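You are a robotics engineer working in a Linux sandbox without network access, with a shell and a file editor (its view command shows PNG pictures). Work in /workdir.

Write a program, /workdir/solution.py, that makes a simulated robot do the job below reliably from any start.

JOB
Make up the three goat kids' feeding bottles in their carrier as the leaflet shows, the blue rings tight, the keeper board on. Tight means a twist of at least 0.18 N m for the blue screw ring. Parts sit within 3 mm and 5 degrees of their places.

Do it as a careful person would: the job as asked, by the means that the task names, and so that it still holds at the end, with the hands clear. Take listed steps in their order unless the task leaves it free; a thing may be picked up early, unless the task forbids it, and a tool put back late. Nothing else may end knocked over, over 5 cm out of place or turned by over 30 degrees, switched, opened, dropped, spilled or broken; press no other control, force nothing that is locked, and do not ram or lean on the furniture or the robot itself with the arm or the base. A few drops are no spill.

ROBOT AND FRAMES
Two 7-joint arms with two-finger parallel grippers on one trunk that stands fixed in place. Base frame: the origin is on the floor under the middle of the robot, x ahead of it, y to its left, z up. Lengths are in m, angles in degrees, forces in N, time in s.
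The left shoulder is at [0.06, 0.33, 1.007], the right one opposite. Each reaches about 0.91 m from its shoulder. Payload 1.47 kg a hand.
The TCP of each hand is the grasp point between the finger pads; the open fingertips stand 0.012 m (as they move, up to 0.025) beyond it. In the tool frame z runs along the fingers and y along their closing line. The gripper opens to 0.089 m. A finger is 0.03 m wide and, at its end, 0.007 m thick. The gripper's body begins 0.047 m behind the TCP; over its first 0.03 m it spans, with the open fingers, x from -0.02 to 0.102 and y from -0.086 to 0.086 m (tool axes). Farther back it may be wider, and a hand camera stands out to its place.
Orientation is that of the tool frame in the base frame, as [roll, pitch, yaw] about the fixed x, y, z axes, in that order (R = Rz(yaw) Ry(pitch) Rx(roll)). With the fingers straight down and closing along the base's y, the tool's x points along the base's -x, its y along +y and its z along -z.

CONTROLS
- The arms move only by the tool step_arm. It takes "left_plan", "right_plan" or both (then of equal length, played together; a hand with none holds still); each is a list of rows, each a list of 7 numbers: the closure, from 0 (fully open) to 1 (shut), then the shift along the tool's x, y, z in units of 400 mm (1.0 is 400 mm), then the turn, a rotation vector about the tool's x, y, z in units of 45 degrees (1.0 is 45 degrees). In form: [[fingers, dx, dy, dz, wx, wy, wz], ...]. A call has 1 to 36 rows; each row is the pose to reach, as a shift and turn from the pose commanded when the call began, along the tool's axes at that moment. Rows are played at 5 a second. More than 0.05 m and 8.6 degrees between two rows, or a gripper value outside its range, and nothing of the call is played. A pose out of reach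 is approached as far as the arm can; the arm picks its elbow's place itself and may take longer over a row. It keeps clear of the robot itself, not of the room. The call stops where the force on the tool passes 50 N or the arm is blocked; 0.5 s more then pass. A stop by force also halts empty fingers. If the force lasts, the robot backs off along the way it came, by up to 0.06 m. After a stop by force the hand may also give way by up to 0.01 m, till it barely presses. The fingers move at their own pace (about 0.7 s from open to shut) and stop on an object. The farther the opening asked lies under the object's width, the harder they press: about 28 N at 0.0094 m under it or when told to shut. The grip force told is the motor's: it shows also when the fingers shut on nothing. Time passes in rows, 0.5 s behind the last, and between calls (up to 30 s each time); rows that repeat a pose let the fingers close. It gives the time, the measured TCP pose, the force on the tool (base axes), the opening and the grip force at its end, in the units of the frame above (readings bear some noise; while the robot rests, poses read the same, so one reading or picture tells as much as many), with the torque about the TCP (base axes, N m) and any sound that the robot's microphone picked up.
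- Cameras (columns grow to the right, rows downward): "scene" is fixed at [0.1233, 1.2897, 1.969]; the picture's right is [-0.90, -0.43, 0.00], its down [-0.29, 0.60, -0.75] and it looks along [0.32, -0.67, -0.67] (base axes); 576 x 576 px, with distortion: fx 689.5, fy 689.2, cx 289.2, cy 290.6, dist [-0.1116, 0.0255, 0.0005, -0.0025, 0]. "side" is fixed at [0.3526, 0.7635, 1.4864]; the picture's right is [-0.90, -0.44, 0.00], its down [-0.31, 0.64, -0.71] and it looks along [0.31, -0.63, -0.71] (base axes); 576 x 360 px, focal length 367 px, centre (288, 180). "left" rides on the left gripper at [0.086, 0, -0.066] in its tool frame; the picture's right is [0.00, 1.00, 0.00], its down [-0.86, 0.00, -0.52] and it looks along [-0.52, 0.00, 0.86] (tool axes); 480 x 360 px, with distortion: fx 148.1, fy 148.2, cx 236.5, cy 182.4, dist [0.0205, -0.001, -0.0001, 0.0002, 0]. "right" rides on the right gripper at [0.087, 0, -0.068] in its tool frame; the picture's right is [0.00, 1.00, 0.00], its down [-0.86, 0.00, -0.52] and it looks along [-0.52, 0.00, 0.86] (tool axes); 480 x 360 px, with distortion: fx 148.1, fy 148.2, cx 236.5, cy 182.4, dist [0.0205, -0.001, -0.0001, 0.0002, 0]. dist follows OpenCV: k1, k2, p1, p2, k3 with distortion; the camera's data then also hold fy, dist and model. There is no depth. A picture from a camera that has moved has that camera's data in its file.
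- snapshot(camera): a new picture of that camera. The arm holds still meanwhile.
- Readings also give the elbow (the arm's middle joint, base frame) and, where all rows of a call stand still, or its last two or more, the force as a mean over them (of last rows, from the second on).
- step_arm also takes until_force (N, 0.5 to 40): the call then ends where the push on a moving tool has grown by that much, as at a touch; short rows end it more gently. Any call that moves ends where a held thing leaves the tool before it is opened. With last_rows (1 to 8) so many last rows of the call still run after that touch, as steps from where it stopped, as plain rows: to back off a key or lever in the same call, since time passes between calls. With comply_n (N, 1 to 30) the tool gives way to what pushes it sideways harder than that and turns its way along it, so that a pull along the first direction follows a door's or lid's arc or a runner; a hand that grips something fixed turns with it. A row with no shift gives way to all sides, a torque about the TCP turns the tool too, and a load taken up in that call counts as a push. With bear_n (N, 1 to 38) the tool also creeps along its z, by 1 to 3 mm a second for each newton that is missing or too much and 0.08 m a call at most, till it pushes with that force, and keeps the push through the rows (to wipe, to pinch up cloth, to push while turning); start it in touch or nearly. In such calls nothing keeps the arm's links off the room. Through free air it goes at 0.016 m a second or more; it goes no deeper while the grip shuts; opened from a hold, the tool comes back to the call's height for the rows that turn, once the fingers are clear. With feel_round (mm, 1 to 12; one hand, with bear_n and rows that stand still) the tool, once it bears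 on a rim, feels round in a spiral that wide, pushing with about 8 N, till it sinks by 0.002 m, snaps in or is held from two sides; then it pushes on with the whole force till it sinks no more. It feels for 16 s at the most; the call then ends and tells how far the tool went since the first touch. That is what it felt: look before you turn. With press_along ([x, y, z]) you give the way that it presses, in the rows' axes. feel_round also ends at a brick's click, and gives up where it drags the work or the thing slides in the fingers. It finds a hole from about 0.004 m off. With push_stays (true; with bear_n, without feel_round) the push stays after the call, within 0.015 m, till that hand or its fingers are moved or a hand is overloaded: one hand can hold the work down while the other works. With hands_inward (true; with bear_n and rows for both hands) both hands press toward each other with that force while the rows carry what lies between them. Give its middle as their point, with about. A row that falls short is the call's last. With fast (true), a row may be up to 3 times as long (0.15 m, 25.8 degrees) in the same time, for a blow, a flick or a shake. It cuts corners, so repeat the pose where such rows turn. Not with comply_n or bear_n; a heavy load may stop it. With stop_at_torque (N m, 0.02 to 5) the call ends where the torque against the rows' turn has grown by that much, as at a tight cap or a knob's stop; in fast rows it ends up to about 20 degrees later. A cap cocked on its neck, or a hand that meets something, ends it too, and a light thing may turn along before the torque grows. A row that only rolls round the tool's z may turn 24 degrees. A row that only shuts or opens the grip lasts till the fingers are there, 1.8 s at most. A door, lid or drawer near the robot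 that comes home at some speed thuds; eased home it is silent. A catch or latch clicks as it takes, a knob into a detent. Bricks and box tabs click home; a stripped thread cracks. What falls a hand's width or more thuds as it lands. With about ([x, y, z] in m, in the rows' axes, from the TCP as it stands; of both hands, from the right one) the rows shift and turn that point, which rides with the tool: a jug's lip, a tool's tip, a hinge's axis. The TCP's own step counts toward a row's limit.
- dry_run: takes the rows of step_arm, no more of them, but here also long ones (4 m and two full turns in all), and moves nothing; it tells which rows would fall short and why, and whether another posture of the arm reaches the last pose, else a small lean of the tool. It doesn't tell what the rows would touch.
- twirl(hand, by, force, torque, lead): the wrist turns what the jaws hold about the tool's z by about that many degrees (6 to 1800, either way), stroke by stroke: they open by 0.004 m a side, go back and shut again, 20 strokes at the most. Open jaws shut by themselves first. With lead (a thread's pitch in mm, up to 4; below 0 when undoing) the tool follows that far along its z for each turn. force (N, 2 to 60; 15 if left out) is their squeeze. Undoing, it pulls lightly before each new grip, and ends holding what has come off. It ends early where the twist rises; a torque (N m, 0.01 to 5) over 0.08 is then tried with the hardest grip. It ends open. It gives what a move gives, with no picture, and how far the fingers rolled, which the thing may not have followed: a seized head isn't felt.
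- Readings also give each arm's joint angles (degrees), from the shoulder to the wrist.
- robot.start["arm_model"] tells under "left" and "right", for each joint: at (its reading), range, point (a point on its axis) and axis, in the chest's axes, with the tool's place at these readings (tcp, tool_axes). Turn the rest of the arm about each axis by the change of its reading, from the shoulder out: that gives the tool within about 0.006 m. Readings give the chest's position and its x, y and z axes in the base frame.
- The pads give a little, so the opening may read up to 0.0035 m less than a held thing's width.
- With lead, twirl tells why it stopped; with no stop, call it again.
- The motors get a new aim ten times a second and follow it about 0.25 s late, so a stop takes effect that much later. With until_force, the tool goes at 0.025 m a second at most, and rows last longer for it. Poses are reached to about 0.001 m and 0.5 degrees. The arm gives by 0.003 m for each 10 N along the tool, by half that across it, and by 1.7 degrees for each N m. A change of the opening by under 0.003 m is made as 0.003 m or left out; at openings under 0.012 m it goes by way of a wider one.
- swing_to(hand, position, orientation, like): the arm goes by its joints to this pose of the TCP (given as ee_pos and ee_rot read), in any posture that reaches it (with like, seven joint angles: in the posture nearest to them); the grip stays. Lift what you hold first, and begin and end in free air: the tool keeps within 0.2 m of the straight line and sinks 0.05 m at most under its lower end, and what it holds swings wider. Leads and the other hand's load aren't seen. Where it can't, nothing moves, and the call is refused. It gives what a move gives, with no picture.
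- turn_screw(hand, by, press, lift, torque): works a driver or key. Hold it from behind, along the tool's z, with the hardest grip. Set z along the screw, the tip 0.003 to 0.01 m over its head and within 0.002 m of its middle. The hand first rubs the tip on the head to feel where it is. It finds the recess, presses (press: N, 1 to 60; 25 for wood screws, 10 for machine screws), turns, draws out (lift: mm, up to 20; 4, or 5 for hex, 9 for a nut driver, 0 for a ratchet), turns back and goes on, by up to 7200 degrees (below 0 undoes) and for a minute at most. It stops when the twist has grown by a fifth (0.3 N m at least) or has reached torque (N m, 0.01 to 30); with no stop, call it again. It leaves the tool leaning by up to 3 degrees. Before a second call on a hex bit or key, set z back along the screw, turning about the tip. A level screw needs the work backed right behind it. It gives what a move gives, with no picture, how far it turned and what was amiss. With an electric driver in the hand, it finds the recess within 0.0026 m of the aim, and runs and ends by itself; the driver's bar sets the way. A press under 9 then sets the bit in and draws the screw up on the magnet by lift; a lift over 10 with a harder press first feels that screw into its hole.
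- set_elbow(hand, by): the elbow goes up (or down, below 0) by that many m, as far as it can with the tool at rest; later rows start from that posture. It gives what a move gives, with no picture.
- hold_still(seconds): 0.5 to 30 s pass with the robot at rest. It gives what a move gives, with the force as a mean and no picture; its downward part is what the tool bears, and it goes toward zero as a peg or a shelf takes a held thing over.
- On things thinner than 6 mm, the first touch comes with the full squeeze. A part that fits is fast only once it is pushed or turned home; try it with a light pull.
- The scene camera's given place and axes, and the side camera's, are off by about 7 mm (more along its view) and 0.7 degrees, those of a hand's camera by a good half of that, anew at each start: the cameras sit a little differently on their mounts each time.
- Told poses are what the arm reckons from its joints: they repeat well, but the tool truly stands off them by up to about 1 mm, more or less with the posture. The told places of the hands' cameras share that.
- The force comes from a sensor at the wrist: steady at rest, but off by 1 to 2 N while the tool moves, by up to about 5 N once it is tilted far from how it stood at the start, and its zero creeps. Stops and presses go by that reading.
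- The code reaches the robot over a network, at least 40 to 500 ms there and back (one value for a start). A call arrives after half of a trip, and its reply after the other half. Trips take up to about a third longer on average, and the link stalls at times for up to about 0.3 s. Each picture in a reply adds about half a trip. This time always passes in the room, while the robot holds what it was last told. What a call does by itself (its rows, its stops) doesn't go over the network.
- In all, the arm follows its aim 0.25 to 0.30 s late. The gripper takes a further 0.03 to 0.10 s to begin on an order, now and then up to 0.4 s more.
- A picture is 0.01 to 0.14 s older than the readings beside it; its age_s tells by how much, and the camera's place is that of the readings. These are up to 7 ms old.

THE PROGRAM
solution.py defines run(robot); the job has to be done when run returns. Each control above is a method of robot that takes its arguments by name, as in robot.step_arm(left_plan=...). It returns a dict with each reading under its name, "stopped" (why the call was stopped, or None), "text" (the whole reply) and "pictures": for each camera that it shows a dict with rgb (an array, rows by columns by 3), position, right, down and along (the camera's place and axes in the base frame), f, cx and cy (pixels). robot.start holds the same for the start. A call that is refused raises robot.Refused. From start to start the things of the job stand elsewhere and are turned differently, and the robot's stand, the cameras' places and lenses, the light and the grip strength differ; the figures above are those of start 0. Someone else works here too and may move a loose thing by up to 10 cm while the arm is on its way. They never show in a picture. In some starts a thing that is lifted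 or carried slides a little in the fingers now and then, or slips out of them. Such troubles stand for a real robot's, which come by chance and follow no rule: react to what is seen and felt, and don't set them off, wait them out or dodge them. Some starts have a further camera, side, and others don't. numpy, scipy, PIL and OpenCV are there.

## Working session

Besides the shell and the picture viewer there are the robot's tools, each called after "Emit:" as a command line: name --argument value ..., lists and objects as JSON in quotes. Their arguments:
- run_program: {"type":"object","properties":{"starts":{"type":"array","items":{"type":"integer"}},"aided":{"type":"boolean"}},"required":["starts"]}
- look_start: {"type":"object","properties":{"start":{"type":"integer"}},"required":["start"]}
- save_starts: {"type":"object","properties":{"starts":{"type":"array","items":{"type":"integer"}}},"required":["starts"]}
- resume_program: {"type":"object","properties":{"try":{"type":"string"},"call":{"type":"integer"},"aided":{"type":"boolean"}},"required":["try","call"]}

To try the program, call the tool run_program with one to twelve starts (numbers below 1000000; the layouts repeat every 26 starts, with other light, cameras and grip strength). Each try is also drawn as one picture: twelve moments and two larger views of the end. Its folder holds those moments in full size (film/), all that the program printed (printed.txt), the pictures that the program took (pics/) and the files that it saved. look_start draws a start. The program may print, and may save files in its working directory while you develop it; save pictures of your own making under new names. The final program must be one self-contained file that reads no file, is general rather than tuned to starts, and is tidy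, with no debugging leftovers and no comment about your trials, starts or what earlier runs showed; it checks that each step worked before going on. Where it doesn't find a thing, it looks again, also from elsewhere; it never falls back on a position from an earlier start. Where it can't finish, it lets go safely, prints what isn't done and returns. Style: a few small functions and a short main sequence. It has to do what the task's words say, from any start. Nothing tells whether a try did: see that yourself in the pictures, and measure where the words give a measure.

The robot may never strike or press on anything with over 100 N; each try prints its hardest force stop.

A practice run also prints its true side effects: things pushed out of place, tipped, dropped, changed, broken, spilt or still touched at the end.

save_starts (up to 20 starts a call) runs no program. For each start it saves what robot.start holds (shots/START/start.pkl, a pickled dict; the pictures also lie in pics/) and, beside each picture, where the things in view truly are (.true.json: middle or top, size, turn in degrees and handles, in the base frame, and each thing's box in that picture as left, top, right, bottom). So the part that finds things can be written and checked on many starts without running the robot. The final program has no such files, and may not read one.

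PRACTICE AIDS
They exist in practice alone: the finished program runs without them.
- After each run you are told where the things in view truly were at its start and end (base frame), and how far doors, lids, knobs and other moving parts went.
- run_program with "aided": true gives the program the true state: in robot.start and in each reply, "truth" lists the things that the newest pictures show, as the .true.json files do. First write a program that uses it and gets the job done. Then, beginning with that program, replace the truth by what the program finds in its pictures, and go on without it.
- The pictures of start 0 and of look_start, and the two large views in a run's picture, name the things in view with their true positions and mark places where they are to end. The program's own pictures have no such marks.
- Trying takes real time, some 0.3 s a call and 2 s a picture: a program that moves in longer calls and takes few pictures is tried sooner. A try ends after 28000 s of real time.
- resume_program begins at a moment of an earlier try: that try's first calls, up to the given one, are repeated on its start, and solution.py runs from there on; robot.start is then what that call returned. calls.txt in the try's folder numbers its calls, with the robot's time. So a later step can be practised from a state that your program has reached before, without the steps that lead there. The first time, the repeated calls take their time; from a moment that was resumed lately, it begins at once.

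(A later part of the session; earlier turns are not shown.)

```bash
cd /workdir && cat src/a_head.py src/b_shapes.py src/c_view.py src/d_find.py
```

```text
"""Make up three feeding bottles in their carrier: bottles, valves, teats, rings, keeper board.

Things are found by colour in the hand cameras and measured by fitting their outlines to edges.
The left arm assembles; the right arm passes it whatever it cannot take itself.
"""
import copy

import cv2
import numpy as np
from scipy.spatial import cKDTree
from scipy.spatial.transform import Rotation

UP = np.array([0.0, 0.0, 1.0])
TABLE = 0.74


# ---------------------------------------------------------------- shapes

def disc(radius, z, x=0.0):
    a = np.linspace(0, 2 * np.pi, 32, endpoint=False)
    return np.column_stack([x + radius * np.cos(a), radius * np.sin(a), np.full(32, z)])


def slab(half_x, half_y, z, x=0.0, corner=0.0002):
    """A rectangle with rounded corners."""
    a = np.radians([q + d for q in (0, 90, 180, 270) for d in (0.01, 30, 60, 89.99)])
    xs = np.sign(np.cos(a)) * (half_x - corner) + corner * np.cos(a)
    ys = np.sign(np.sin(a)) * (half_y - corner) + corner * np.sin(a)
    return np.column_stack([x + xs, ys, np.full(16, z)])


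POCKETS, POSTS = (-0.084, 0.0, 0.084), (-0.128, 0.128)
# Height of each part's foot over the carrier's when it is home.
SEATS = {'bottle': .015, 'valve': .125, 'teat': .135, 'ring': .119, 'board': .116}
# Convex pieces of each kind, as stacks of outlines over the middle of its foot.
SOLIDS = {
    'bottle': [[slab(.026, .026, .004, corner=.0083), slab(.026, .026, .0874, corner=.0083), disc(.0217, .097)],
               [disc(.0177, .097), disc(.0177, .118)]],
    'valve': [[disc(.0175, .0083), disc(.0175, .0102)], [disc(.008, .0102), disc(.007, .0225)]],
    'teat': [[disc(.017, 0), disc(.017, .004)], [disc(.011, .004), disc(.011, .018), disc(.0068, .0296)],
             [disc(.0064, .0296), disc(.0067, .042), disc(.0035, .0478)]],
    'ring': [[disc(.0214, 0), disc(.0214, .022)]],
    'board': [[slab(.1423, .0296, .011)]],
    'carrier': [[slab(.1418, .0389, .003), slab(.1418, .0389, .0522)]]
    + [[disc(.0096, .0522, x), disc(.0096, .1164, x)] for x in POSTS],
    'leaflet': [[slab(.21, .008, 0) - (0, .0885, 0)], [slab(.21, .0965, 0), slab(.21, .002, .265) + (0, .028, 0)]]}
# Rims of the openings in their tops.
OPENINGS = {'bottle': [disc(.0147, .118)], 'ring': [disc(.0112, .022)],
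            'board': [disc(.024, .011, x) for x in POCKETS],
            'carrier': [slab(.0266, .0268, .0495, x) for x in POCKETS]}
# Colours are taken relative to the table's. CHANNEL is the mix of red, green and blue in which a kind
# stands out; HUE is its log(red / green) and log(blue / green), and how far a pixel may be off them.
CHANNEL = {'bottle': (0, 0, 1), 'valve': (.5, .5, -1), 'teat': (1, -1, 0), 'ring': (-.5, -.5, 1),
           'board': (1, -1, 0), 'carrier': (1, 0, -1), 'leaflet': (2, -2, 0)}
HUE = {'bottle': (.17, .13, .08), 'valve': (.32, -.6, .28), 'teat': (.95, .02, .28), 'ring': (-.18, .54, .28),
       'board': (.51, .05, .14), 'carrier': (.4, -.18, .14), 'leaflet': (.24, .07, .13)}
TABLE_TO_GRIPPER = np.float32([0.494, 0.58, 0.496])
YAWS = {'bottle': range(-125, -45, 15), 'board': range(-180, 0, 4), 'carrier': range(-180, 0, 4),
        'leaflet': range(-130, -49, 4)}


class Thing:
    """A part, with the middle of its foot and its axes in the base frame.

    The carrier's load lists the parts fitted so far, each as its kind and its place along the carrier."""

    def __init__(self, kind, p, yaw=0.0, load=()):
        self.kind, self.p, self.R, self.load = kind, np.array(p, float), turn_about(UP, yaw), list(load)

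    @property
    def yaw(self):
        return heading_of(self.R)

    def at(self, points):
        return self.p + np.asarray(points) @ self.R.T

    def seated(self, kind, x):
        return Thing(kind, self.at((x, 0, SEATS[kind])), self.yaw)

    @property
    def riders(self):
        return [self.seated(*entry) for entry in self.load]


def turn_about(axis, degrees):
    return Rotation.from_rotvec(axis * degrees, degrees=True).as_matrix()


def heading_of(R):
    return np.degrees(np.arctan2(R[1, 0], R[0, 0]))


def fingertip(opening):
    """How far the fingertips stand beyond the TCP."""
    return 0.055 * np.sqrt(1 - (0.64 - (0.089 - opening) / 0.11) ** 2) - 0.0302


# ---------------------------------------------------------------- pictures

class View:
    """A picture of a hand camera. mount is the camera's shift and turn on its bracket."""

    def __init__(self, picture, mount, p, R, opening):
        self.picture, self.mount, self.p, self.R, self.opening = picture, mount, p, R, opening
        rgb = cv2.GaussianBlur(picture['rgb'].astype(np.float32), (0, 0), 0.7)
        self.rgb = rgb / (rgb[325:355, 200:280].mean((0, 1)) * TABLE_TO_GRIPPER)
        self.told_axes = np.array([picture['right'], picture['down'], picture['along']])

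    def coloured_like(self, kind):
        red, green, blue = np.log(self.rgb + 0.03).transpose(2, 0, 1)
        u, v, tolerance = HUE[kind]
        bright = green > (-0.3 if kind == 'bottle' else -3)
        return np.float32(bright & (np.hypot(red - green - u, blue - green - v) < tolerance))

    @property
    def eye(self):
        return self.picture['position'] + self.mount[:3] @ self.told_axes

    def project(self, points):
        pic = self.picture
        d = (points - self.eye) @ (self.told_axes.T @ Rotation.from_rotvec(self.mount[3:]).as_matrix())
        x, y = (np.clip(d[..., k] / np.maximum(d[..., 2], 1e-3), -2.5, 2.5) for k in (0, 1))
        k1, k2, p1, p2, k3 = pic['dist']
        r = x * x + y * y
        grow = 1 + r * (k1 + r * (k2 + r * k3))
        return np.stack([pic['cx'] + pic['f'] * (x * grow + 2 * p1 * x * y + p2 * (r + 2 * x * x)),
                         pic['cy'] + pic['fy'] * (y * grow + 2 * p2 * x * y + p1 * (r + 2 * y * y))], -1)

    def hull(self, points):
        """The points that make up the outline of a convex piece, and their pixels."""
        pixels = self.project(points).astype(np.float32)
        order = cv2.convexHull(pixels, returnPoints=False)[:, 0]
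        return points[order], pixels[order]

    def paint(self, image, points, value):
        cv2.fillConvexPoly(image, np.int32(self.hull(points)[1] * 16), value, shift=4)

    def cover(self, things):
        """For each pixel, the height of the tallest known thing in it; the gripper counts as infinite."""
        image = np.zeros(self.rgb.shape[:2], np.float32)
        pieces = [t.at(np.vstack(s)) for t in things for s in SOLIDS[t.kind]]
        for points in sorted(pieces, key=lambda s: s[:, 2].max()):
            self.paint(image, points, float(points[:, 2].max()))
        inner, tip = self.opening / 2, fingertip(self.opening)
        for side in (-1, 1):
            pad = [(x, side * (inner + y), tip + z) for x in (-.015, .015)
                   for y, z in ((0, 0), (.007, 0), (.0085, -.008), (0, -.045), (.0085, -.045))]
            link = [(x, side * y, z) for x in (-.016, .016) for y, z in (
                (inner + .004, tip - .036), (inner + .017, tip - .036), (.02, -.06), (.3 * inner + .055, -.06))]
            for piece in (pad, link):
                self.paint(image, self.p + np.array(piece) @ self.R.T, 9.0)
        image[288:] = 9.0
        return cv2.dilate(image, np.ones((3, 3)))


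def sample(image, pixels, outside=0.0):
    shape = pixels.shape[:-1] + image.shape[2:]
    if not pixels.size:
        return np.zeros(shape)
    grid = np.float32(pixels).reshape(len(pixels), -1, 2)
    return cv2.remap(image, grid, None, cv2.INTER_LINEAR, borderValue=(outside,) * 3).reshape(shape)


def trace(view, points):
    """Places about 2 pixels apart on a convex piece's outline, with their outward normals."""
    corners, pixels = view.hull(points)
    steps = np.roll(pixels, -1, 0) - pixels
    lengths = np.hypot(*steps.T) + 1e-6
    run = np.concatenate([[0], np.cumsum(lengths)])
    along = np.arange(0, run[-1], max(2.0, run[-1] / 300))
    k = np.searchsorted(run, along, 'right') - 1
    share = ((along - run[k]) / lengths[k])[:, None]
    places = corners[k] + share * (np.roll(corners, -1, 0) - corners)[k]
    return places, np.column_stack([steps[k, 1], -steps[k, 0]]) / lengths[k, None]


def outlines(view, thing, cover):
    """Places on the thing's visible edges, and the normals that point off it."""
    solids = [thing.at(np.vstack(s)) for s in SOLIDS[thing.kind]]
    body = np.zeros_like(cover)
    for points in solids:
        view.paint(body, points, 1.0)
    places, normals = map(np.vstack, zip(*(trace(view, points) for points in solids)))
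    outer = sample(body, view.project(places) + 2 * normals) < 0.5
    places, normals = places[outer], normals[outer]
    for rim in OPENINGS.get(thing.kind, []):
        more, outward = trace(view, thing.at(rim))
        places, normals = np.vstack([places, more]), np.vstack([normals, -outward])
    visible = sample(cover, view.project(places), 9.0) < places[:, 2] + 0.001
    return places[visible], normals[visible]


def edge_offsets(view, places, normals, kind, reach):
    """How far along each normal the picture's nearest strong edge lies (NaN for none)."""
    steps = np.arange(-reach - 1, reach + 1.1, 0.5)
    pixels = view.project(places)[:, None] + normals[:, None] * steps[:, None]
    profile = sample(view.rgb, pixels, np.nan) @ CHANNEL[kind]
    drop = np.nan_to_num(profile[:, :-2] - profile[:, 2:])
    before, here, after = drop[:, :-2], drop[:, 1:-1], drop[:, 2:]
    steps = steps[2:-2]
    peaks = np.where((here >= before) & (here > after) & (here > 0.035), here, 0)
    best = np.arange(len(places)), np.argmax(peaks / (1 + (steps / reach) ** 2), 1)
    shift = 0.25 * (after - before)[best] / np.maximum((2 * here - before - after)[best], 1e-6)
    return np.where(peaks[best] > 0, steps[best[1]] + shift, np.nan)


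def edge_equations(view, thing, cover, reach, pivot):
    """Edge offsets (in pixels or mm, whichever is coarser), and their slopes by pose and mount."""
    places, normals = outlines(view, thing, cover)
    if not len(places):
        return np.zeros((0, 13))
    slopes = view.project(places + 1e-4 * np.eye(3)[:, None]) - view.project(places)
    g = (slopes * normals).sum(-1).T / 1e-4
    rows = np.column_stack([edge_offsets(view, places, normals, thing.kind, reach), g, np.cross(places - pivot, g),
                            -g @ view.told_axes.T, -np.cross(places - view.eye, g) @ view.told_axes.T])
    return rows / np.maximum(1, np.linalg.norm(g, axis=1) / 1000)[:, None]


# How far a fit may expect to shift (m) and turn (rad) a thing.
STANDING = (.05, .05, 1e-5, 1e-5, 1e-5, .5)
IN_HAND = (.001, .001, .006, .03, .03, .03)
ON_SEAT = (.004, .004, .006, .05, .05, .2)


def fit(things, views, others=(), freedom=STANDING, mount=False, reaches=(6, 4, 3, 2, 2, 2)):
    """Move the things (and the camera's mount) until their outlines lie on edges.

    Sets each thing's support: the share of its visible outline that met an edge."""
    size = 6 * len(things) + 6
    spread = np.concatenate([np.tile(freedom, len(things)), np.repeat([.004, .007] if mount else [1e-6] * 2, 3)])
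    moved = np.zeros(size)
    for reach in reaches:
        normal, right = np.diag(spread ** -2.0), -moved / spread ** 2
        for k, thing in enumerate(things):
            riders = thing.riders
            scene = [*things, *others, *riders]
            rows = np.vstack([edge_equations(v, part, v.cover([t for t in scene if t is not part]), reach, thing.p)
                              for v in views for part in (thing, *riders)])
            thing.seen = len(rows)
            rows = rows[np.isfinite(rows[:, 0])]
            thing.support = (abs(rows[:, 0]) < 1).sum() / max(thing.seen, 20)
            weighted = rows[:, 1:].T / (1 + (3 * rows[:, 0] / reach) ** 2)
            index = np.r_[6 * k:6 * k + 6, size - 6:size]
            normal[np.ix_(index, index)] += weighted @ rows[:, 1:]
            right[index] += weighted @ rows[:, 0]
        step = np.linalg.solve(normal, right)
        moved += step
        for thing, change in zip(things, step.reshape(-1, 6)):
            thing.p, thing.R = thing.p + change[:3], Rotation.from_rotvec(change[3:]).as_matrix() @ thing.R
        if mount:
            views[0].mount += step[-6:]


FAIR, GOOD = 0.6, 0.8
CELL = 0.004
GRID = np.stack(np.meshgrid(np.arange(0.42, 1.25, CELL), np.arange(-0.55, 0.8, CELL), indexing='ij'), -1)


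def colour_map(kinds, views, known, z):
    """For each grid cell at this height, the share of the views in which it has one of the kinds' colours."""
    places = np.dstack([GRID, np.full(GRID.shape[:2], z)])
    votes, seen = 0.03, 0.1
    for view in views:
        pixels = view.project(places)
        free = sample(view.cover(known), pixels, 9.0) < z
        coloured = np.max([view.coloured_like(kind) for kind in kinds], 0)
        votes, seen = votes + free * sample(coloured, pixels), seen + free
    return np.float32(votes / seen)


def stencil(outline, yaw, openings=()):
    half = int(np.hypot(*outline[:, :2].T).max() / CELL) + 5
    image = np.zeros((2 * half + 1,) * 2, np.float32)
    for value, rim in [(1.0, outline)] + [(0.0, rim) for rim in openings]:
        cells = (rim @ turn_about(UP, yaw).T)[:, 1::-1] / CELL + half
        cv2.fillConvexPoly(image, np.int32(cells * 16), value, shift=4)
    return image


def candidates(kind, views, known, count, load=()):
    """The places on the table where the kind's colour best fills its shape, and no more than that."""
    layers = SOLIDS[kind][0]
    maps = [colour_map({kind, *(k for k, _ in load)}, views, known, TABLE + o[0, 2]) for o in layers]
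    yaws, scores = YAWS.get(kind, [0]), []
    for yaw in yaws:
        score = 0
        for outline, image in zip(layers, maps):
            inside = stencil(outline, yaw, OPENINGS[kind] if kind == 'board' else ())
            around = cv2.dilate(inside, np.ones((7, 7))) - cv2.dilate(inside, np.ones((3, 3)))
            score = score + cv2.filter2D(image, -1, inside / inside.sum() - 0.6 * around / around.sum())
        scores.append(score / len(layers))
    best, found = np.max(scores, 0) * (GRID[..., 0] > (0.75 if kind == 'leaflet' else 0.5)), []
    while len(found) < count and best.max() > 0.2:
        cell = np.unravel_index(best.argmax(), best.shape)
        found.append(Thing(kind, [*GRID[cell], TABLE], yaws[np.argmax([s[cell] for s in scores])]))
        best[np.linalg.norm(GRID - GRID[cell], axis=2) < 0.035] = 0
    return found


def measure(thing, views, others, **options):
    """A copy of the thing, moved to where the pictures show it. Its support tells how well they do."""
    trial = copy.copy(thing)
    fit([trial], views, others, **options)
    return trial


def find(kind, views, known, count=1, load=()):
    """Things of this kind that stand on the table and are not among the known ones."""
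    found = []
    shifts = (*POCKETS, -0.015, 0.015) if kind in ('carrier', 'board') else (0,)
    for guess in candidates(kind, views, known, count + 3, load) if count else ():
        thing = max((measure(Thing(kind, guess.at((x, 0, 0)), guess.yaw, load), views, known + found,
                             reaches=(10, 6, 4, 3, 2, 2)) for x in shifts), key=lambda t: t.support)
        if kind == 'bottle':
            thing.R = turn_about(UP, (thing.yaw + 135) % 90 - 135)
        if thing.support > FAIR and all(np.linalg.norm(thing.p - t.p) > 0.03 for t in known + found):
            found.append(thing)
        if len(found) == count:
            break
    return found


def locate(thing, views, others):
    """Update the thing's pose: near its place if it shows well there, else wherever it shows best."""
    best = measure(thing, views, others)
    if best.support < GOOD or np.linalg.norm(best.p - thing.p) > 0.004:
        best = max([best, *find(thing.kind, views, others, load=thing.load)], key=lambda t: t.support)
    if best.support > FAIR:
        thing.p, thing.R = best.p, best.R
    return best.support > FAIR


def follow(thing, views, others):
    """Update the pose of a thing at the side of the pictures, only if they show plainly that it was moved."""
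    here = measure(thing, views, others, reaches=(4, 2))
    if here.seen > 30 and here.support < 0.4:
        for found in find(thing.kind, views, others, load=thing.load):
            if found.support > GOOD and found.seen > 30:
                thing.p, thing.R = found.p, found.R
```

```bash
cd /workdir && cat src/e_arm.py src/f_plan.py
```

```text
# ---------------------------------------------------------------- arms

class Trouble(Exception):
    """A step did not work."""


def pose(heading, lean):
    """Tool axes: the fingers lean from straight down toward the heading, the camera on the far side."""
    return turn_about(UP, heading) @ turn_about(np.array([0, 1, 0]), -lean) @ np.diag([1.0, -1.0, -1.0])


def ahead(heading):
    return turn_about(UP, heading)[:, 0]


class Arm:
    def __init__(self, robot, side):
        self.robot, self.side, self.sign = robot, side, 1 if side == 'left' else -1
        self.shoulder = np.array([0.06, 0.33 * self.sign, 1.007])
        self.mount, self.closure, self.held = np.zeros(6), 0.0, None
        self.read(robot.start)

    def read(self, reply):
        self.p, self.force, self.moment = (np.array(reply[f'{self.side}_{name}'])
                                           for name in ('ee_pos', 'wrist_force', 'moment'))
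        self.R = Rotation.from_euler('xyz', reply[f'{self.side}_ee_rot'], degrees=True).as_matrix()
        self.opening, self.stopped = reply[f'{self.side}_opening'], reply.get('stopped')
        if self.held:
            self.held.p, self.held.R = self.p + self.R @ self.held_p, self.R @ self.held_R

    def call(self, control, **arguments):
        try:
            self.read(getattr(self.robot, control)(**arguments))
        except self.robot.Refused as refusal:
            raise Trouble(f'the {self.side} arm refused a move: {refusal}') from None

    @property
    def heading(self):
        return heading_of(self.R)

    @property
    def lean(self):
        return np.degrees(np.arcsin(self.R[2, 0]))

    def hold(self, thing):
        self.held, self.held_p, self.held_R = thing, self.R.T @ (thing.p - self.p), self.R.T @ thing.R

    def bearing(self, p):
        return np.degrees(np.arctan2(*(p - self.shoulder)[1::-1]))

    def spare_reach(self, p, R):
        wrist = p - 0.247 * R[:, 2] - self.shoulder
        along = wrist @ R[:, 2]
        return 0.649 - np.hypot(along, np.linalg.norm(wrist - along * R[:, 2]) - 0.076)

    def within_reach(self, p, R):
        while self.spare_reach(p, R) < 0.003:
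            p = p - 0.001 * ahead(self.bearing(p))
        return p

    def play(self, way, step=0.04, turn=8.0, **options):
        """Go through the poses in turn. Returns why the arm stopped early, if it did."""
        poses, p0, R0 = [], self.p, self.R
        for p, R in way:
            spin = Rotation.from_matrix(R @ R0.T).as_rotvec(degrees=True)
            count = int(max(np.linalg.norm(p - p0) / step, np.linalg.norm(spin) / turn) + 0.999) or 1
            poses += [(p0 + (p - p0) * s, turn_about(spin, s) @ R0) for s in np.arange(1, count + 1) / count]
            p0, R0 = p, R
        for first in range(0, len(poses), 36):
            rows = [[self.closure, *self.R.T @ (self.within_reach(p, R) - self.p) / 0.4,
                     *Rotation.from_matrix(self.R.T @ R).as_rotvec(degrees=True) / 45]
                    for p, R in poses[first:first + 36]]
            self.call('step_arm', **{f'{self.side}_plan': np.array(rows).tolist()}, **options)
            if self.stopped:
                break
        return self.stopped

    def move(self, *way, **options):
        """Move through free air."""
        if self.play([*way, way[-1]], **options):
            raise Trouble(f'the {self.side} arm stopped: {self.stopped}')
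        if np.linalg.norm(self.within_reach(*way[-1]) - self.p) > 0.008:
            raise Trouble(f'the {self.side} arm fell short')

    def settle(self, p, R):
        for _ in range(3):
            if np.linalg.norm(self.within_reach(p, R) - self.p) > 0.0005:
                self.move((p, R), step=0.02)

    def rise(self, by):
        self.move((self.p + UP * by, self.R))

    def jaws(self, width):
        self.closure = float(np.clip(1 - width / 0.089, 0, 1))
        self.call('step_arm', **{f'{self.side}_plan': [[self.closure, 0, 0, 0, 0, 0, 0]]})

    def rest(self):
        self.call('hold_still', seconds=0.5)

    def swing(self, p, R):
        """Go to a pose with the elbow up and the wrist untwisted."""
        angles = Rotation.from_matrix(R).as_euler('xyz', degrees=True)
        self.call('swing_to', hand=self.side, position=p.tolist(), orientation=angles.tolist(),
                  like=[0, 10, 0, 90, 0, 60, 0])

    def look(self):
        picture = self.robot.snapshot(camera=self.side)['pictures'][self.side]
        return View(picture, self.mount, self.p, self.R, self.opening)


# ---------------------------------------------------------------- grasps

# Per kind: height of the lowest fingertip corner over the foot, and the width that the jaws close on.
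GRIPS = {'bottle': (.102, .0352), 'valve': (.0115, .014), 'teat': (.024, .0115), 'ring': (.009, .0435),
         'board': (.0015, .059)}
JAW_GAP, HOVER = 0.014, 0.045


def is_gripping(arm, kind):
    return abs(arm.opening - GRIPS[kind][1]) < 0.004


def surface(stack):
    """Points about 7 mm apart on the sides of a piece."""
    runs = [np.concatenate([[0], np.cumsum(np.linalg.norm(np.roll(o, -1, 0) - o, axis=1))]) for o in stack]
    shares = np.linspace(0, 1, int(runs[0][-1] / 0.007) + 2)
    rims = [np.column_stack([np.interp(shares * run[-1], run, np.append(c, c[0])) for c in outline.T])
            for run, outline in zip(runs, stack)]
    walls = [np.linspace(a, b, int((b[0, 2] - a[0, 2]) / 0.007) + 2).reshape(-1, 3) for a, b in zip(rims, rims[1:])]
    return np.vstack(rims + walls)


PINS = [[disc(.0045, .1164, x), disc(.0045, .135, x)] for x in POSTS]
SURFACES = {kind: np.vstack([surface(s) for s in stacks + PINS * (kind == 'carrier')])
            for kind, stacks in SOLIDS.items()}


def obstacles(things, near):
    points = np.vstack([t.at(SURFACES[t.kind]) for t in things])
    return points[np.linalg.norm((points - near)[:, :2], axis=1) < 0.28]


def clearance(points, p, R, opening):
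    """The least distance from the points to the hand, which is taken as a few boxes."""
    inner, tip = opening / 2, fingertip(opening)
    boxes = np.array([(-.015, inner, tip - .007, .015, inner + .007, tip),
                      (-.015, inner, tip - .04, .015, inner + .013, tip - .007),
                      (-.018, inner, -.047, .018, inner + .025, tip - .036),
                      (-.027, 0, -.09, .027, .045 + .42 * opening, -.047),
                      (.03, 0, -.11, .104, .018, -.052),
                      (-.06, 0, -.3, .05, .05, -.075)])
    local = (points - p) @ R
    local[:, 1] = abs(local[:, 1])
    gaps = np.maximum(np.maximum(boxes[:, None, :3] - local, local - boxes[:, None, 3:]), 0)
    return np.sqrt((gaps ** 2).sum(-1).min(initial=1))


def grip_point(kind, foot, R):
    """Where the TCP has to be to grip a thing that stands at foot."""
    height, width = GRIPS[kind]
    return foot + UP * (height + 0.015 * R[2, 0]) - R[:, 2] * fingertip(width) + 0.005 * ahead(heading_of(R))


def awkwardness(arm, kind, foot, heading, lean, points, gap=JAW_GAP):
    """A cost for gripping a thing at foot in this way: infinite out of reach, over 100 for a collision."""
    R = pose(heading, lean)
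    p = grip_point(kind, foot, R)
    twist, spare = abs(heading - arm.bearing(foot)), arm.spare_reach(p + UP * HOVER, R)
    if twist > 100 or spare < 0.004:
        return np.inf
    room = clearance(points, p, R, GRIPS[kind][1] + gap)
    return (100 * (room < 0.002) + 20 * max(0, 1 - room / 0.012) ** 2 + 10 * max(0, 1 - spare / 0.03) ** 2
            + (twist / 40) ** 2 + (lean - 20) / 5)
```

```bash
cd /workdir && cat src/g_job.py
```

```text
# ---------------------------------------------------------------- the job

COUNTS = {'carrier': 1, 'board': 1, 'ring': 3, 'valve': 3, 'teat': 3, 'leaflet': 1, 'bottle': 3}
# Poses for looking over the table: x, y, z, heading, lean.
LOOKOUTS = {'left': [(.66, .17, .95, -15, 5), (.62, .20, .95, -75, 25), (.62, .16, .95, 0, 40),
                     (.62, .22, .95, 55, 20), (.62, .42, .98, 0, 30)],
            'right': [(.64, -.20, .92, 20, 45), (.64, -.12, .92, 70, 15), (.62, -.16, .92, -30, 25),
                      (.55, -.30, .98, 10, 30)]}
# Per kind: the height over its seat at which it is lined up, and how far short of the seat it may touch.
# A squeezed teat stops on the valve's stem and sinks home when let go; a ring stops on the thread.
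LANDINGS = {'bottle': (.045, .015), 'valve': (.016, .006), 'teat': (.021, .02), 'ring': (.028, .0125),
            'board': (.03, .01)}
CENTRED_ON = {'valve': 'bottle', 'teat': 'valve', 'ring': 'bottle'}
THREAD_PITCH, THREAD_LENGTH, TIGHT = 0.003, 0.006, 0.26


class Job:
    def __init__(self, robot):
        self.left, self.right = self.arms = Arm(robot, 'left'), Arm(robot, 'right')
        self.loose = []

    def others(self, thing):
        return [part for t in self.loose if t is not thing for part in (t, *t.riders)]

    def of_kind(self, *kinds):
        return [t for t in self.loose if t.kind in kinds]

    @property
    def carrier(self):
        return self.of_kind('carrier')[0]

    def to_come(self):
        """The bottles as they will stand in the carrier."""
        return [self.carrier.seated(kind, x) for x in POCKETS for kind in ('bottle', 'teat', 'ring')]

    # ------------------------------------------------------------ looking

    def tour(self, arm, shift=0.0):
        self.give_way(arm)
        views = []
        for x, y, z, heading, lean in LOOKOUTS[arm.side]:
            self.travel(arm, np.array([x + shift, y, max(z, self.headroom(arm) - 0.01)]), pose(heading, lean))
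            views.append(arm.look())
        return views

    def survey(self):
        """Find everything, and find how each hand camera sits on its bracket."""
        for arm in self.arms:
            arm.swing(*self.home(arm))
        tours = [self.tour(self.right), self.tour(self.left)]
        views = tours[0] + tours[1]
        marks = [t for kind in ('carrier', 'board', 'ring', 'valve', 'teat')
                 for t in candidates(kind, views, [], COUNTS[kind])]
        for tour in tours:
            fit(marks, tour, mount=True, reaches=(10, 8, 6, 4, 3, 2, 2, 2))
        for shift in (0.04, -0.05, None):
            for kind, count in COUNTS.items():
                self.loose += find(kind, views, self.loose, count - len(self.of_kind(kind)))
            missing = [k for k, count in COUNTS.items() if k != 'leaflet' and len(self.of_kind(k)) < count]
            if not missing:
                return
            if shift:
                views = self.tour(self.right, shift) + self.tour(self.left, shift)
        raise Trouble('these were not found: ' + ', '.join(missing))

    def refresh(self, view, target=None):
        """Measure the target anew, and follow other things that were moved. Returns whether the target shows."""
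        seen = target is not None and locate(target, [view], self.others(target))
        for thing in self.loose:
            if thing not in (target, self.left.held, self.right.held) and thing.kind != 'leaflet':
                follow(thing, [view], self.others(thing))
        return seen

    def search(self, thing):
        """Look all over the table for a thing that is not where it was."""
        if not any(locate(thing, self.tour(arm), self.others(thing)) for arm in self.arms if not arm.held):
            raise Trouble(f'a {thing.kind} is lost or has fallen over')

    def inspect(self, kind, x, view, **options):
        """Measure the part that should be at this place in the carrier."""
        others = [self.carrier.seated(*entry) for entry in self.carrier.load if entry != (kind, x)]
        return measure(self.carrier.seated(kind, x), [view], self.loose + others, **options)

    # ------------------------------------------------------------ moving about

    def home(self, arm):
        return np.array([0.5, 0.42 * arm.sign, 1.0]), pose(0, arm.lean if arm.held else 25)

    def park(self, arm):
        if np.linalg.norm(arm.p - self.home(arm)[0]) > 0.03:
            self.travel(arm, *self.home(arm))

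    def give_way(self, arm):
        """Take the other arm out of this one's way."""
        self.park(self.right if arm is self.left else self.left)

    def headroom(self, arm):
        """The height of the TCP at which the hand and its load pass over everything."""
        tops = [t.at(SURFACES[t.kind])[:, 2].max() for t in self.others(arm.held) if t.kind != 'leaflet']
        return max([TABLE + 0.135, *tops]) + 0.02 + max(0.03, arm.p[2] - arm.held.p[2] if arm.held else 0)

    def travel(self, arm, p, R):
        """Go up, across and down again; a short way is gone directly."""
        if np.linalg.norm((p - arm.p)[:2]) < 0.015 and abs(heading_of(R @ arm.R.T)) < 8:
            return arm.move((p, R))
        z = self.headroom(arm)
        start, end = (q + UP * max(0, z - q[2]) for q in (arm.p, p))
        arm.move((start, arm.R), (end, R), *[(end, R)] * int(p[2] < z - 0.02), (p, R))

    # ------------------------------------------------------------ taking

    def best_grip(self, arm, thing, more=()):
        """The cost of the easiest way to take a thing, and its heading and lean."""
        points = obstacles(self.others(thing) + list(more), thing.p)
        if thing.kind == 'board':
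            ways = [((thing.yaw + 180) % 180 - 180, lean) for lean in (10, 15)]
        else:
            ways = [(arm.bearing(thing.p) + twist, lean) for twist in range(-70, 71, 10)
                    for lean in range(15, 31 if arm is self.left else 46, 5)]
        costs = [awkwardness(arm, thing.kind, thing.p, *way, points) + self.seating_cost(thing, *way) for way in ways]
        return min(zip(costs, ways))

    def seating_cost(self, thing, heading, lean):
        """Square things keep their yaw in the hand, so their grip has to suit the carrier as well."""
        if thing.kind not in ('bottle', 'board'):
            return 0
        seat = self.carrier.seated(*next(step for step in STEPS[len(self.carrier.load):] if step[0] == thing.kind))
        return min(50, awkwardness(self.left, thing.kind, seat.p, heading + seat.yaw - thing.yaw, lean,
                                   obstacles(self.others(thing), seat.p), 0.006))

    def choose_arm(self, thing):
        cost = self.best_grip(self.left, thing)[0]
        if thing.kind in ('bottle', 'board') or cost < 12 or cost <= self.best_grip(self.right, thing)[0]:
            return self.left
        return self.right

    def try_to_take(self, arm, thing):
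        """One go at gripping a thing. Returns False if it was not where it was expected."""
        cost, way = self.best_grip(arm, thing)
        if cost > 100:
            raise Trouble(f'there is no room to grip a {thing.kind}')
        R, gap = pose(*way), GRIPS[thing.kind][1] + JAW_GAP
        self.give_way(arm)
        arm.closure = 1 - gap / 0.089
        self.travel(arm, grip_point(thing.kind, thing.p, R) + UP * HOVER, R)
        for allowed in (0.01, 0.003):
            expected = thing.p
            if not self.refresh(arm.look(), thing):
                arm.rise(HOVER)
                if not self.refresh(arm.look(), thing):
                    self.search(thing)
                return False
            p = grip_point(thing.kind, thing.p, R)
            room = clearance(obstacles(self.others(thing), p), p, R, arm.opening)
            if np.linalg.norm(thing.p - expected) > allowed or room < 0.001:
                return False
            if arm.p[2] > p[2] + 0.01:
                arm.move((p + UP * 0.025, R))
                if arm.play([(p, R)], until_force=6):
                    arm.rise(HOVER)
                    return False
        arm.settle(p, R)
        arm.jaws(0)
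        if not is_gripping(arm, thing.kind):
            arm.jaws(gap)
            arm.rise(HOVER)
            return False
        arm.hold(thing)
        arm.held_p[1] = 0
        if thing.kind == 'board':
            arm.held_R = arm.R.T @ turn_about(UP, arm.heading)
        arm.rise(0.02)
        return True

    def take(self, thing):
        """Pick a thing up with the arm that suits it, and return that arm."""
        for _ in range(8):
            arm = self.choose_arm(thing)
            if self.try_to_take(arm, thing):
                return arm
        raise Trouble(f'a {thing.kind} could not be gripped')

    def fetch(self, kind):
        """Get a thing of this kind into the left hand: first one that sits badly, else the easiest."""
        thing = min(self.of_kind(kind), key=lambda t: (t.p[2] < TABLE + 0.005, self.best_grip(self.left, t)[0], t.p[0]))
        for _ in range(3):
            if self.take(thing) is self.left:
                return thing
            self.set_down(self.right)
        raise Trouble(f'a {kind} could not be passed to the left hand')

    def check_grip(self, arm, view):
        """See how the held thing sits in the fingers now."""
        thing = arm.held
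        if not is_gripping(arm, thing.kind):
            raise Trouble(f'a {thing.kind} slipped out of the fingers')
        seen = measure(thing, [view], [], freedom=IN_HAND, reaches=(8, 6, 4, 3, 2, 2))
        if seen.support > FAIR and np.linalg.norm(seen.p - thing.p) > 0.002:
            thing.p, thing.R = seen.p, seen.R
            arm.hold(thing)

    # ------------------------------------------------------------ putting down

    def lower(self, arm, foot, R, gap):
        """Lower the held thing onto its place. Returns how far short of it the thing came to rest."""
        p = foot - R @ arm.held_p
        if not arm.play([(p + UP * gap, R)], until_force=6):
            arm.settle(p + UP * gap, R)
            arm.play([(p - UP * 0.006, R)], until_force=7 if arm.held.kind in ('bottle', 'board') else 4)
        if not is_gripping(arm, arm.held.kind):
            raise Trouble(f'a {arm.held.kind} slipped out of the fingers')
        return arm.held.p[2] - foot[2]

    def let_go(self, arm, thing, z):
        """Leave the thing standing at this height."""
        arm.held, thing.p, thing.R = None, np.array([*thing.p[:2], z]), turn_about(UP, thing.yaw)
        arm.jaws(GRIPS[thing.kind][1] + 0.007)
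        arm.rise(HOVER)

    def free_spot(self, arm):
        """A clear place on the table for the held thing, from which the left arm can take it."""
        thing, spots = arm.held, []
        points = np.vstack([t.at(SURFACES[t.kind]) for t in self.others(thing) + self.to_come()])
        tree, rim = cKDTree(points[:, :2]), (SOLIDS[thing.kind][0][0] @ thing.R.T)[:, :2]
        for x in np.arange(0.56, 0.8, 0.02):
            for y in np.arange(-0.2, 0.6, 0.02):
                foot, room = np.array([x, y, TABLE]), tree.query(np.vstack([rim, rim / 2]) + (x, y))[0].min()
                if room > 0.015:
                    near = points[np.linalg.norm(points - foot, axis=1) < 0.28]
                    cost = sum(awkwardness(a, thing.kind, foot, self.putting_heading(a, foot), lean, near)
                               for a, lean in ((arm, arm.lean), (self.left, 20)))
                    spots.append((cost + 0.1 / min(room, 0.06) + np.linalg.norm(foot - thing.p), x, y))
        if not spots or min(spots)[0] > 100:
            raise Trouble(f'there is no free place for a {thing.kind}')
        return np.array([*min(spots)[1:], TABLE])

    def putting_heading(self, arm, foot):
        return arm.heading if arm.held and arm.held.kind in ('bottle', 'board') else arm.bearing(foot)

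    def set_down(self, arm):
        """Stand the held thing on a free place on the table."""
        thing = arm.held
        self.give_way(arm)
        for _ in range(3):
            foot = self.free_spot(arm)
            R = pose(self.putting_heading(arm, foot), arm.lean)
            self.travel(arm, foot - R @ arm.held_p + UP * 0.07, R)
            view, places = arm.look(), [t.p for t in self.others(thing)]
            self.check_grip(arm, view)
            self.refresh(view)
            if np.allclose(places, [t.p for t in self.others(thing)]) and self.lower(arm, foot, R, 0.012) < 0.012:
                return self.let_go(arm, thing, TABLE)
        raise Trouble(f'a {thing.kind} could not be put down')

    def clear_carrier(self):
        """Move away the parts that could not be reached once the bottles stand in the carrier."""
        for thing in self.of_kind('valve', 'teat', 'ring', 'board'):
            arms, limit = ([self.left], 100) if thing.kind == 'board' else (self.arms, 25)
            now, later = (min(self.best_grip(arm, thing, more)[0] for arm in arms) for more in ((), self.to_come()))
            if later > max(limit, now + 5):
                self.set_down(self.take(thing))

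    # ------------------------------------------------------------ seating

    def seat_pose(self, thing, foot):
        """The tool's axes for seating the held thing upright."""
        arm = self.left
        upright = turn_about(UP, self.carrier.yaw) @ arm.held_R.T
        if thing.kind in ('bottle', 'board'):
            return upright
        lean, points = np.degrees(np.arcsin(upright[2, 0])), obstacles(self.others(thing), foot)
        points = points[np.linalg.norm((points - foot)[:, :2], axis=1) > 0.033]
        heading = min(arm.bearing(foot) + np.arange(-40, 41, 10),
                      key=lambda h: awkwardness(arm, thing.kind, foot, h, lean, points, 0.007))
        return turn_about(UP, heading - heading_of(upright)) @ upright

    def aim(self, thing, x):
        """Measure the seat from just in front of it, with the held thing in the same picture."""
        arm = self.left
        for _ in range(4):
            expected = self.carrier.seated(thing.kind, x).p
            R = self.seat_pose(thing, expected)
            back = 0.1 * ahead(heading_of(R) + 90) if thing.kind == 'board' else 0.045 * ahead(heading_of(R))
            self.give_way(arm)
            self.travel(arm, np.array([*(expected - R @ arm.held_p)[:2], self.headroom(arm)]) - back, R)
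            view = arm.look()
            self.check_grip(arm, view)
            if not self.refresh(view, self.carrier):
                self.search(self.carrier)
                continue
            foot = self.carrier.seated(thing.kind, x).p
            below = self.inspect(CENTRED_ON[thing.kind], x, view) if thing.kind in CENTRED_ON else None
            if below:
                foot[:2] = below.p[:2]
            if np.linalg.norm(foot - expected) < 0.006 and (not below or below.support > FAIR):
                return foot
        raise Trouble(f'the place for a {thing.kind} could not be seen')

    def put_on(self, thing, x):
        """Lower the held thing onto its seat, and return the seat."""
        arm, (gap, allowed) = self.left, LANDINGS[thing.kind]
        for _ in range(3):
            foot = self.aim(thing, x)
            R = self.seat_pose(thing, foot)
            arm.move((np.array([*(foot - R @ arm.held_p)[:2], arm.p[2]]), R))
            if -0.005 < self.lower(arm, foot, R, gap) < allowed:
                return foot
        raise Trouble(f'a {thing.kind} does not go home')

    def sits(self, kind, x):
        """Look whether a part that was let go sits in its place."""
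        part = self.inspect(kind, x, self.left.look(), freedom=ON_SEAT)
        offset = part.p - self.carrier.seated(kind, x).p
        return part.support > FAIR and np.hypot(*offset[:2]) < 0.004 and abs(offset[2]) < (
            0.008 if kind == 'teat' else 0.005)

    # ------------------------------------------------------------ screwing

    def turn_ring(self, foot, heading, lean, sink=0.0, step=8.0, **options):
        """Turn the hand about the ring's axis. Returns why it stopped early, if it did."""
        arm = self.left
        offset = arm.R.T @ (foot - arm.p)
        shares = np.linspace(0, 1, int(abs(heading - arm.heading) / step) + 2)[1:]
        axes = [pose(arm.heading + (heading - arm.heading) * s, lean) for s in shares]
        return arm.play([(foot - UP * sink * s - R @ offset, R) for s, R in zip(shares, axes)],
                        turn=step + 0.5, **options)

    def twist(self, foot):
        arm = self.left
        arm.rest()
        return (arm.moment + np.cross(arm.p - foot, arm.force))[2]

    def regrip_ring(self, foot, heading):
        """Take the ring anew at this heading. Returns the twist that the open hand reads."""
        arm, R = self.left, pose(heading, 20)
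        arm.jaws(0.051)
        self.turn_ring(foot, heading, 20, step=20, fast=True)
        arm.settle(grip_point('ring', foot, R), R)
        slack = self.twist(foot)
        arm.jaws(0)
        if not is_gripping(arm, 'ring'):
            raise Trouble('a ring is not on its bottle')
        return slack

    def is_tight(self, foot, slack):
        """Turn on in small steps, until the ring holds the twist at rest."""
        for _ in range(6):
            if self.twist(foot) - slack > TIGHT:
                return True
            self.turn_ring(foot, self.left.heading - 2, 20)
        return self.twist(foot) - slack > TIGHT

    def screw(self, seat):
        """Screw the held ring down, stroke by stroke. One that binds in its first turn is undone again."""
        arm, turned, tight = self.left, 0.0, False
        span = [h for h in arm.bearing(seat) + np.arange(-60, 71, 5)
                if arm.spare_reach(grip_point('ring', seat, pose(h, 20)), pose(h, 20)) > 0.013]
        self.turn_ring(seat, arm.heading - 30, arm.lean, 0.001)
        while not tight:
            if turned > 1500:
                raise Trouble('a ring does not come tight')
            foot = seat + UP * max(0.002, THREAD_LENGTH - THREAD_PITCH * turned / 360)
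            slack = self.regrip_ring(foot, span[-1])
            tight = self.turn_ring(foot, span[0], 20, 0.0015, stop_at_torque=0.17) and self.is_tight(foot, slack)
            turned += span[-1] - arm.heading
        if turned < 360:
            for _ in np.arange(0, turned + 150, span[-1] - span[0]):
                self.regrip_ring(foot, span[0])
                self.turn_ring(foot, span[-1], 20, -0.001)
            raise Trouble('a ring binds on its thread')

    # ------------------------------------------------------------ steps

    def fit_part(self, kind, x):
        if kind == 'bottle':
            self.clear_carrier()
        thing = self.fetch(kind)
        seat = self.put_on(thing, x)
        self.left.held = None
        try:
            if kind == 'ring':
                self.screw(seat)
        finally:
            self.let_go(self.left, thing, seat[2] + THREAD_LENGTH * (kind == 'ring'))
        self.loose.remove(thing)
        if kind != 'ring' and not self.sits(kind, x):
            self.loose.append(thing)
            raise Trouble(f'a {kind} did not stay in its place')
        self.carrier.load.append((kind, x))

    def empty_hands(self):
        """Put down what is still held. What has slipped out is expected on the table below."""
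        for arm in self.arms:
            if arm.held and is_gripping(arm, arm.held.kind):
                self.set_down(arm)
            elif arm.held:
                self.let_go(arm, arm.held, TABLE)

    def do_step(self, kind, x):
        for tries_left in range(4, -1, -1):
            try:
                self.empty_hands()
                return self.fit_part(kind, x)
            except Trouble:
                if not tries_left:
                    raise

    def withdraw(self):
        try:
            self.empty_hands()
            for arm in self.arms:
                self.park(arm)
        except Trouble as trouble:
            print(f'The hands could not be cleared: {trouble}.')


STEPS = [(kind, x) for kind in ('bottle', 'valve', 'teat', 'ring') for x in POCKETS[::-1]] + [('board', 0.0)]


def run(robot):
    job, steps = Job(robot), list(STEPS)
    try:
        job.survey()
        while steps:
            job.do_step(*steps[0])
            steps.pop(0)
    except Trouble as trouble:
        print(f'Stopped: {trouble}. Not fitted:', ', '.join(kind for kind, _ in steps))
    job.withdraw()
```

```bash
cd /workdir && cat dev/harness.py && cat dev/brief && cat dev/show.py && ls runs | tail -30
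```

```text
# ======== dev harness (aided) ========
import pickle, builtins, time, traceback
LOG = open('log.txt', 'w'); SH = open('shots.pkl', 'wb')
def log(*a): builtins.print('%6.1f' % G['clock'], *a, file=LOG, flush=True)
G = dict(clock=0., truth=[], job=None, n=0, stack=[], calls=0)
KIND = {'carrier': 'carrier', 'feeding': 'bottle', 'valve': 'valve', 'teat': 'teat', 'ring': 'ring', 'keeper': 'board', 'leaflet': 'leaflet'}
HALF = {'carrier': .0675, 'bottle': .059, 'valve': .0114, 'teat': .024, 'ring': .011, 'board': .006, 'leaflet': .133}
def mm(v): return '[' + ' '.join('%.1f' % (1000 * x) for x in v) + ']'
def true_of(t):
    c = t.at((0, 0, HALF[t.kind])); ts = [u for u in G['truth'] if any(k in u['name'] and v == t.kind for k, v in KIND.items())]
    if not ts: return None, None
    u = min(ts, key=lambda u: np.linalg.norm(u['centre'] - c)); return u, c - u['centre']
def err(t):
    u, e = true_of(t)
    if u is None: return t.kind + ' no-truth'
    return '%s e%s tilt%d%s s%.2f/%d' % (t.kind, mm(e), u['tilt'], ' y%.1f' % ((t.yaw - u['yaw'] + 45) % 90 - 45) if t.kind in YAWS else '', getattr(t, 'support', -1), getattr(t, 'seen', -1))
class Spy:
    def __init__(s, r): s.r = r; s.start = r.start; s.Refused = r.Refused
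    def __getattr__(s, n):
        def f(**kw):
            r = getattr(s.r, n)(**kw); G['calls'] += 1
            G['clock'] = r.get('clock', G['clock'])
            if 'truth' in r and n == 'snapshot': G['truth'] = r['truth']
            if n != 'snapshot':
                G['last'] = r
                for l in r['text'].split('\n'):
                    if l and not l.startswith(('left', 'right', 'chest', 'clock', 'stops so far')) and 'changed by as much' not in l and 'torque grew' not in l: log('   TEXT', G['calls'], '/'.join(G['stack']), l[:90])
                if 'left the tool' in r['text'] or 'thud' in r['text']:
                    for a in (G['job'].left, G['job'].right):
                        if a.held:
                            s.r.hold_still(seconds=1); G['calls'] += 2; G['truth'] = s.r.snapshot(camera='scene')['truth']
                            log('   DROP', a.side, r[a.side + '_ee_pos'], r[a.side + '_opening'], a.held.kind, true_of(a.held)[0])
            return r
        return f
_look = Arm.look
def look(s):
    v = _look(s); j = G['job']; G['n'] += 1; G['view'] = v
    pic = dict(v.picture); pic['rgb'] = cv2.imencode('.png', pic['rgb'])[1]
    pickle.dump(dict(n=G['n'], tag='/'.join(G['stack']), cam=s.side, pic=pic, p=s.p, R=s.R, opening=s.opening, truth=G['truth'], mount=s.mount.copy(), clock=G['clock'],
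                     things=[(t.kind, t.p.copy(), t.R.copy(), t is s.held) for t in j.others(None)]), SH); SH.flush()
    if s.held:
        u, e = true_of(s.held)
        if u is None or np.linalg.norm(e) > .0025 or u['tilt'] > 2: log('   SLIP? #%d' % G['n'], err(s.held), 'open', s.opening)
    return v
Arm.look = look
def wrap(name, after=None):
    f = getattr(Job, name)
    def g(s, *a, **k):
        G['job'] = s; G['stack'].append(name)
        try: r = f(s, *a, **k)
        except Trouble as t:
            if G.get('tr') is not t: G['tr'] = t; log('TROUBLE in', name, t, 'call', G['calls'])
            raise
        finally: G['stack'].pop()
        if after: after(s, r, *a)
        return r
    setattr(Job, name, g)
def q(arm): return 'q' + str([round(x) for x in G['last'][arm.side + '_joint angles']]).replace(' ', '')
wrap('survey', lambda s, r: log('survey', [t.kind[0] + '%.2f' % t.support for t in s.loose], 'mounts', [(mm(a.mount[:3]), np.degrees(a.mount[3:]).round(2).tolist()) for a in (s.left, s.right)]))
wrap('try_to_take', lambda s, r, arm, t: log('take #%d' % G['n'], arm.side, r, t.kind, t.p.round(3), 'h%.0f l%.0f' % (arm.heading, arm.lean), 'open', arm.opening, q(arm)))
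def after_aim(s, r, t, x):
    tg = s.carrier if t.kind in ('bottle', 'board') else Thing(CENTRED_ON[t.kind], [*r[:2], TABLE + SEATS[CENTRED_ON[t.kind]]]); a, b = true_of(t)[1], true_of(tg)[1]
    log(' aim #%d' % G['n'], 'held', err(t), '| target', err(tg), '| MISS', mm((b - a)[:2]) if a is not None and b is not None else None)
wrap('aim', after_aim)
wrap('lower', lambda s, r, arm, foot, *a: log('  lower', arm.held.kind, 'short %.1f' % (r * 1000), 'lat', mm((arm.held.p - foot)[:2]), 'f', arm.force, 'stop', bool(arm.stopped), q(arm), 'call', G['calls'], 'REJ' if foot[2] > .745 and not -.005 < r < LANDINGS[arm.held.kind][1] else ''))
wrap('set_down', lambda s, r, arm: log('set_down', arm.side, arm.p.round(3)))
wrap('twist', lambda s, r, foot: log('    twist %.3f h%.0f' % (r, s.left.heading), 'f', s.left.force, 'z %.4f' % s.left.p[2], 'open', s.left.opening))
def after_tight(s, r, foot, slack): G['tw'] = (s.left.moment + np.cross(s.left.p - foot, s.left.force))[2] - slack
wrap('is_tight', after_tight)
wrap('screw', lambda s, r, seat: log('  screwed twist %.2f' % G['tw']))
wrap('fit_part', lambda s, r, kind, x: log('DONE #%d' % G['n'], kind, 'call', G['calls']))
def after_sits(s, r, kind, x):
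    u = s.inspect(kind, x, G['view'], freedom=ON_SEAT); t = true_of(u)[0]
    log('  sits', kind, r, mm(u.p - s.carrier.seated(kind, x).p), 'tilt %.1f' % np.degrees(np.arccos(u.R[2, 2])), 's%.2f' % u.support, t and (t['centre'], t['tilt']))
wrap('sits', after_sits)
_refresh = Job.refresh
def refresh(s, view, target=None):
    was = [(t, t.p.copy()) for t in s.loose]; r = _refresh(s, view, target)
    for t, p in was:
        if np.linalg.norm(t.p - p) > .008: log('  MOVED #%d' % G['n'], 'target' if t is target else 'side', t.p[:2].round(3), 'by', mm((t.p - p)[:2]), err(t))
    if target and not r: log('  UNSEEN #%d' % G['n'], err(target))
    return r
Job.refresh = refresh
wrap('search', lambda s, r, t: log('  SEARCHED', err(t)))
for n in ('empty_hands', 'tour', 'put_on', 'fetch', 'clear_carrier'): wrap(n)
_run = run
def run(robot):
    t0 = time.process_time()
    try: _run(Spy(robot))
    except Exception: log(traceback.format_exc()); builtins.print('CRASH')
    log('END cpu %.0f' % (time.process_time() - t0))
#!/bin/bash
# dev/brief RUNPREFIX : only the unusual lines
cd /workdir; for d in runs/$1*; do echo "== $d $(grep -c DONE $d/log.txt) done; passes $(grep -c set_down $d/log.txt); twists $(grep screwed $d/log.txt | awk '{printf "%s ", $4}') $(tail -1 $d/log.txt)"; grep -E "TEXT|DROP|SLIP|TROUBLE|Error|line |take.*False|sits.*False|REJ|MOVED|UNSEEN|SEARCHED" $d/log.txt | sed -E 's/ q\[[^]]*\]//; s/ f \[[^]]*\]//; s/ s-?[0-9.]+\/-?[0-9]+//' | cut -c1-${W:-170}; done
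import sys; sys.path.insert(0,'/workdir/dev')
from vlib import *
def shots(run):
    f=open(f'/workdir/runs/{run}/shots.pkl','rb'); out={}
    while True:
        try: s=pickle.load(f)
        except EOFError: return out
        s['pic']['rgb']=cv2.imdecode(s['pic']['rgb'],1); out[s['n']]=s
def things_of(s):
    ts=[]
    for k,p,R,h in s['things']:
        t=Thing(k,p); t.R=R; t.held=h; ts.append(t)
    return ts
if __name__=='__main__':
    run=sys.argv[1]; S=shots(run); ims=[]
    crop='c' in sys.argv[2]; ov='o' in sys.argv[2]
    for n in map(int,sys.argv[3:]):
        s=S[n]; v=view(s,s['mount']); ts=things_of(s)
        print(n,s['tag'],s['cam'],s['p'].round(4),s['opening'],'clock',s['clock'])
        im=draw(v,[t for t in ts if t.kind!='leaflet'] if ov else [],k=4 if crop else 2,box=(160,110,160,190) if crop else None,cover=False)
        im=np.ascontiguousarray(im); cv2.putText(im,str(n),(5,25),0,.8,(255,255,0),2); ims.append(im)
    cols=3 if crop else 2
    while len(ims)%cols and len(ims)>cols: ims.append(np.zeros_like(ims[0]))
    im=np.vstack([np.hstack(ims[i:i+cols]) for i in range(0,len(ims),cols)])
    cv2.imwrite('/workdir/tmp/show.png',im[...,::-1])
013_start15
013_start19
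013_start22
013_start24
013_start3
014_start0
014_start1
014_start16
014_start9
015_start1
016_start0
016_start1
016_start12
016_start16
016_start24
016_start3
016_start6
016_start7
017_start12
018_start12
019_start10
019_start11
019_start13
019_start14
019_start15
019_start19
019_start2
019_start4
019_start5
019_start8
```

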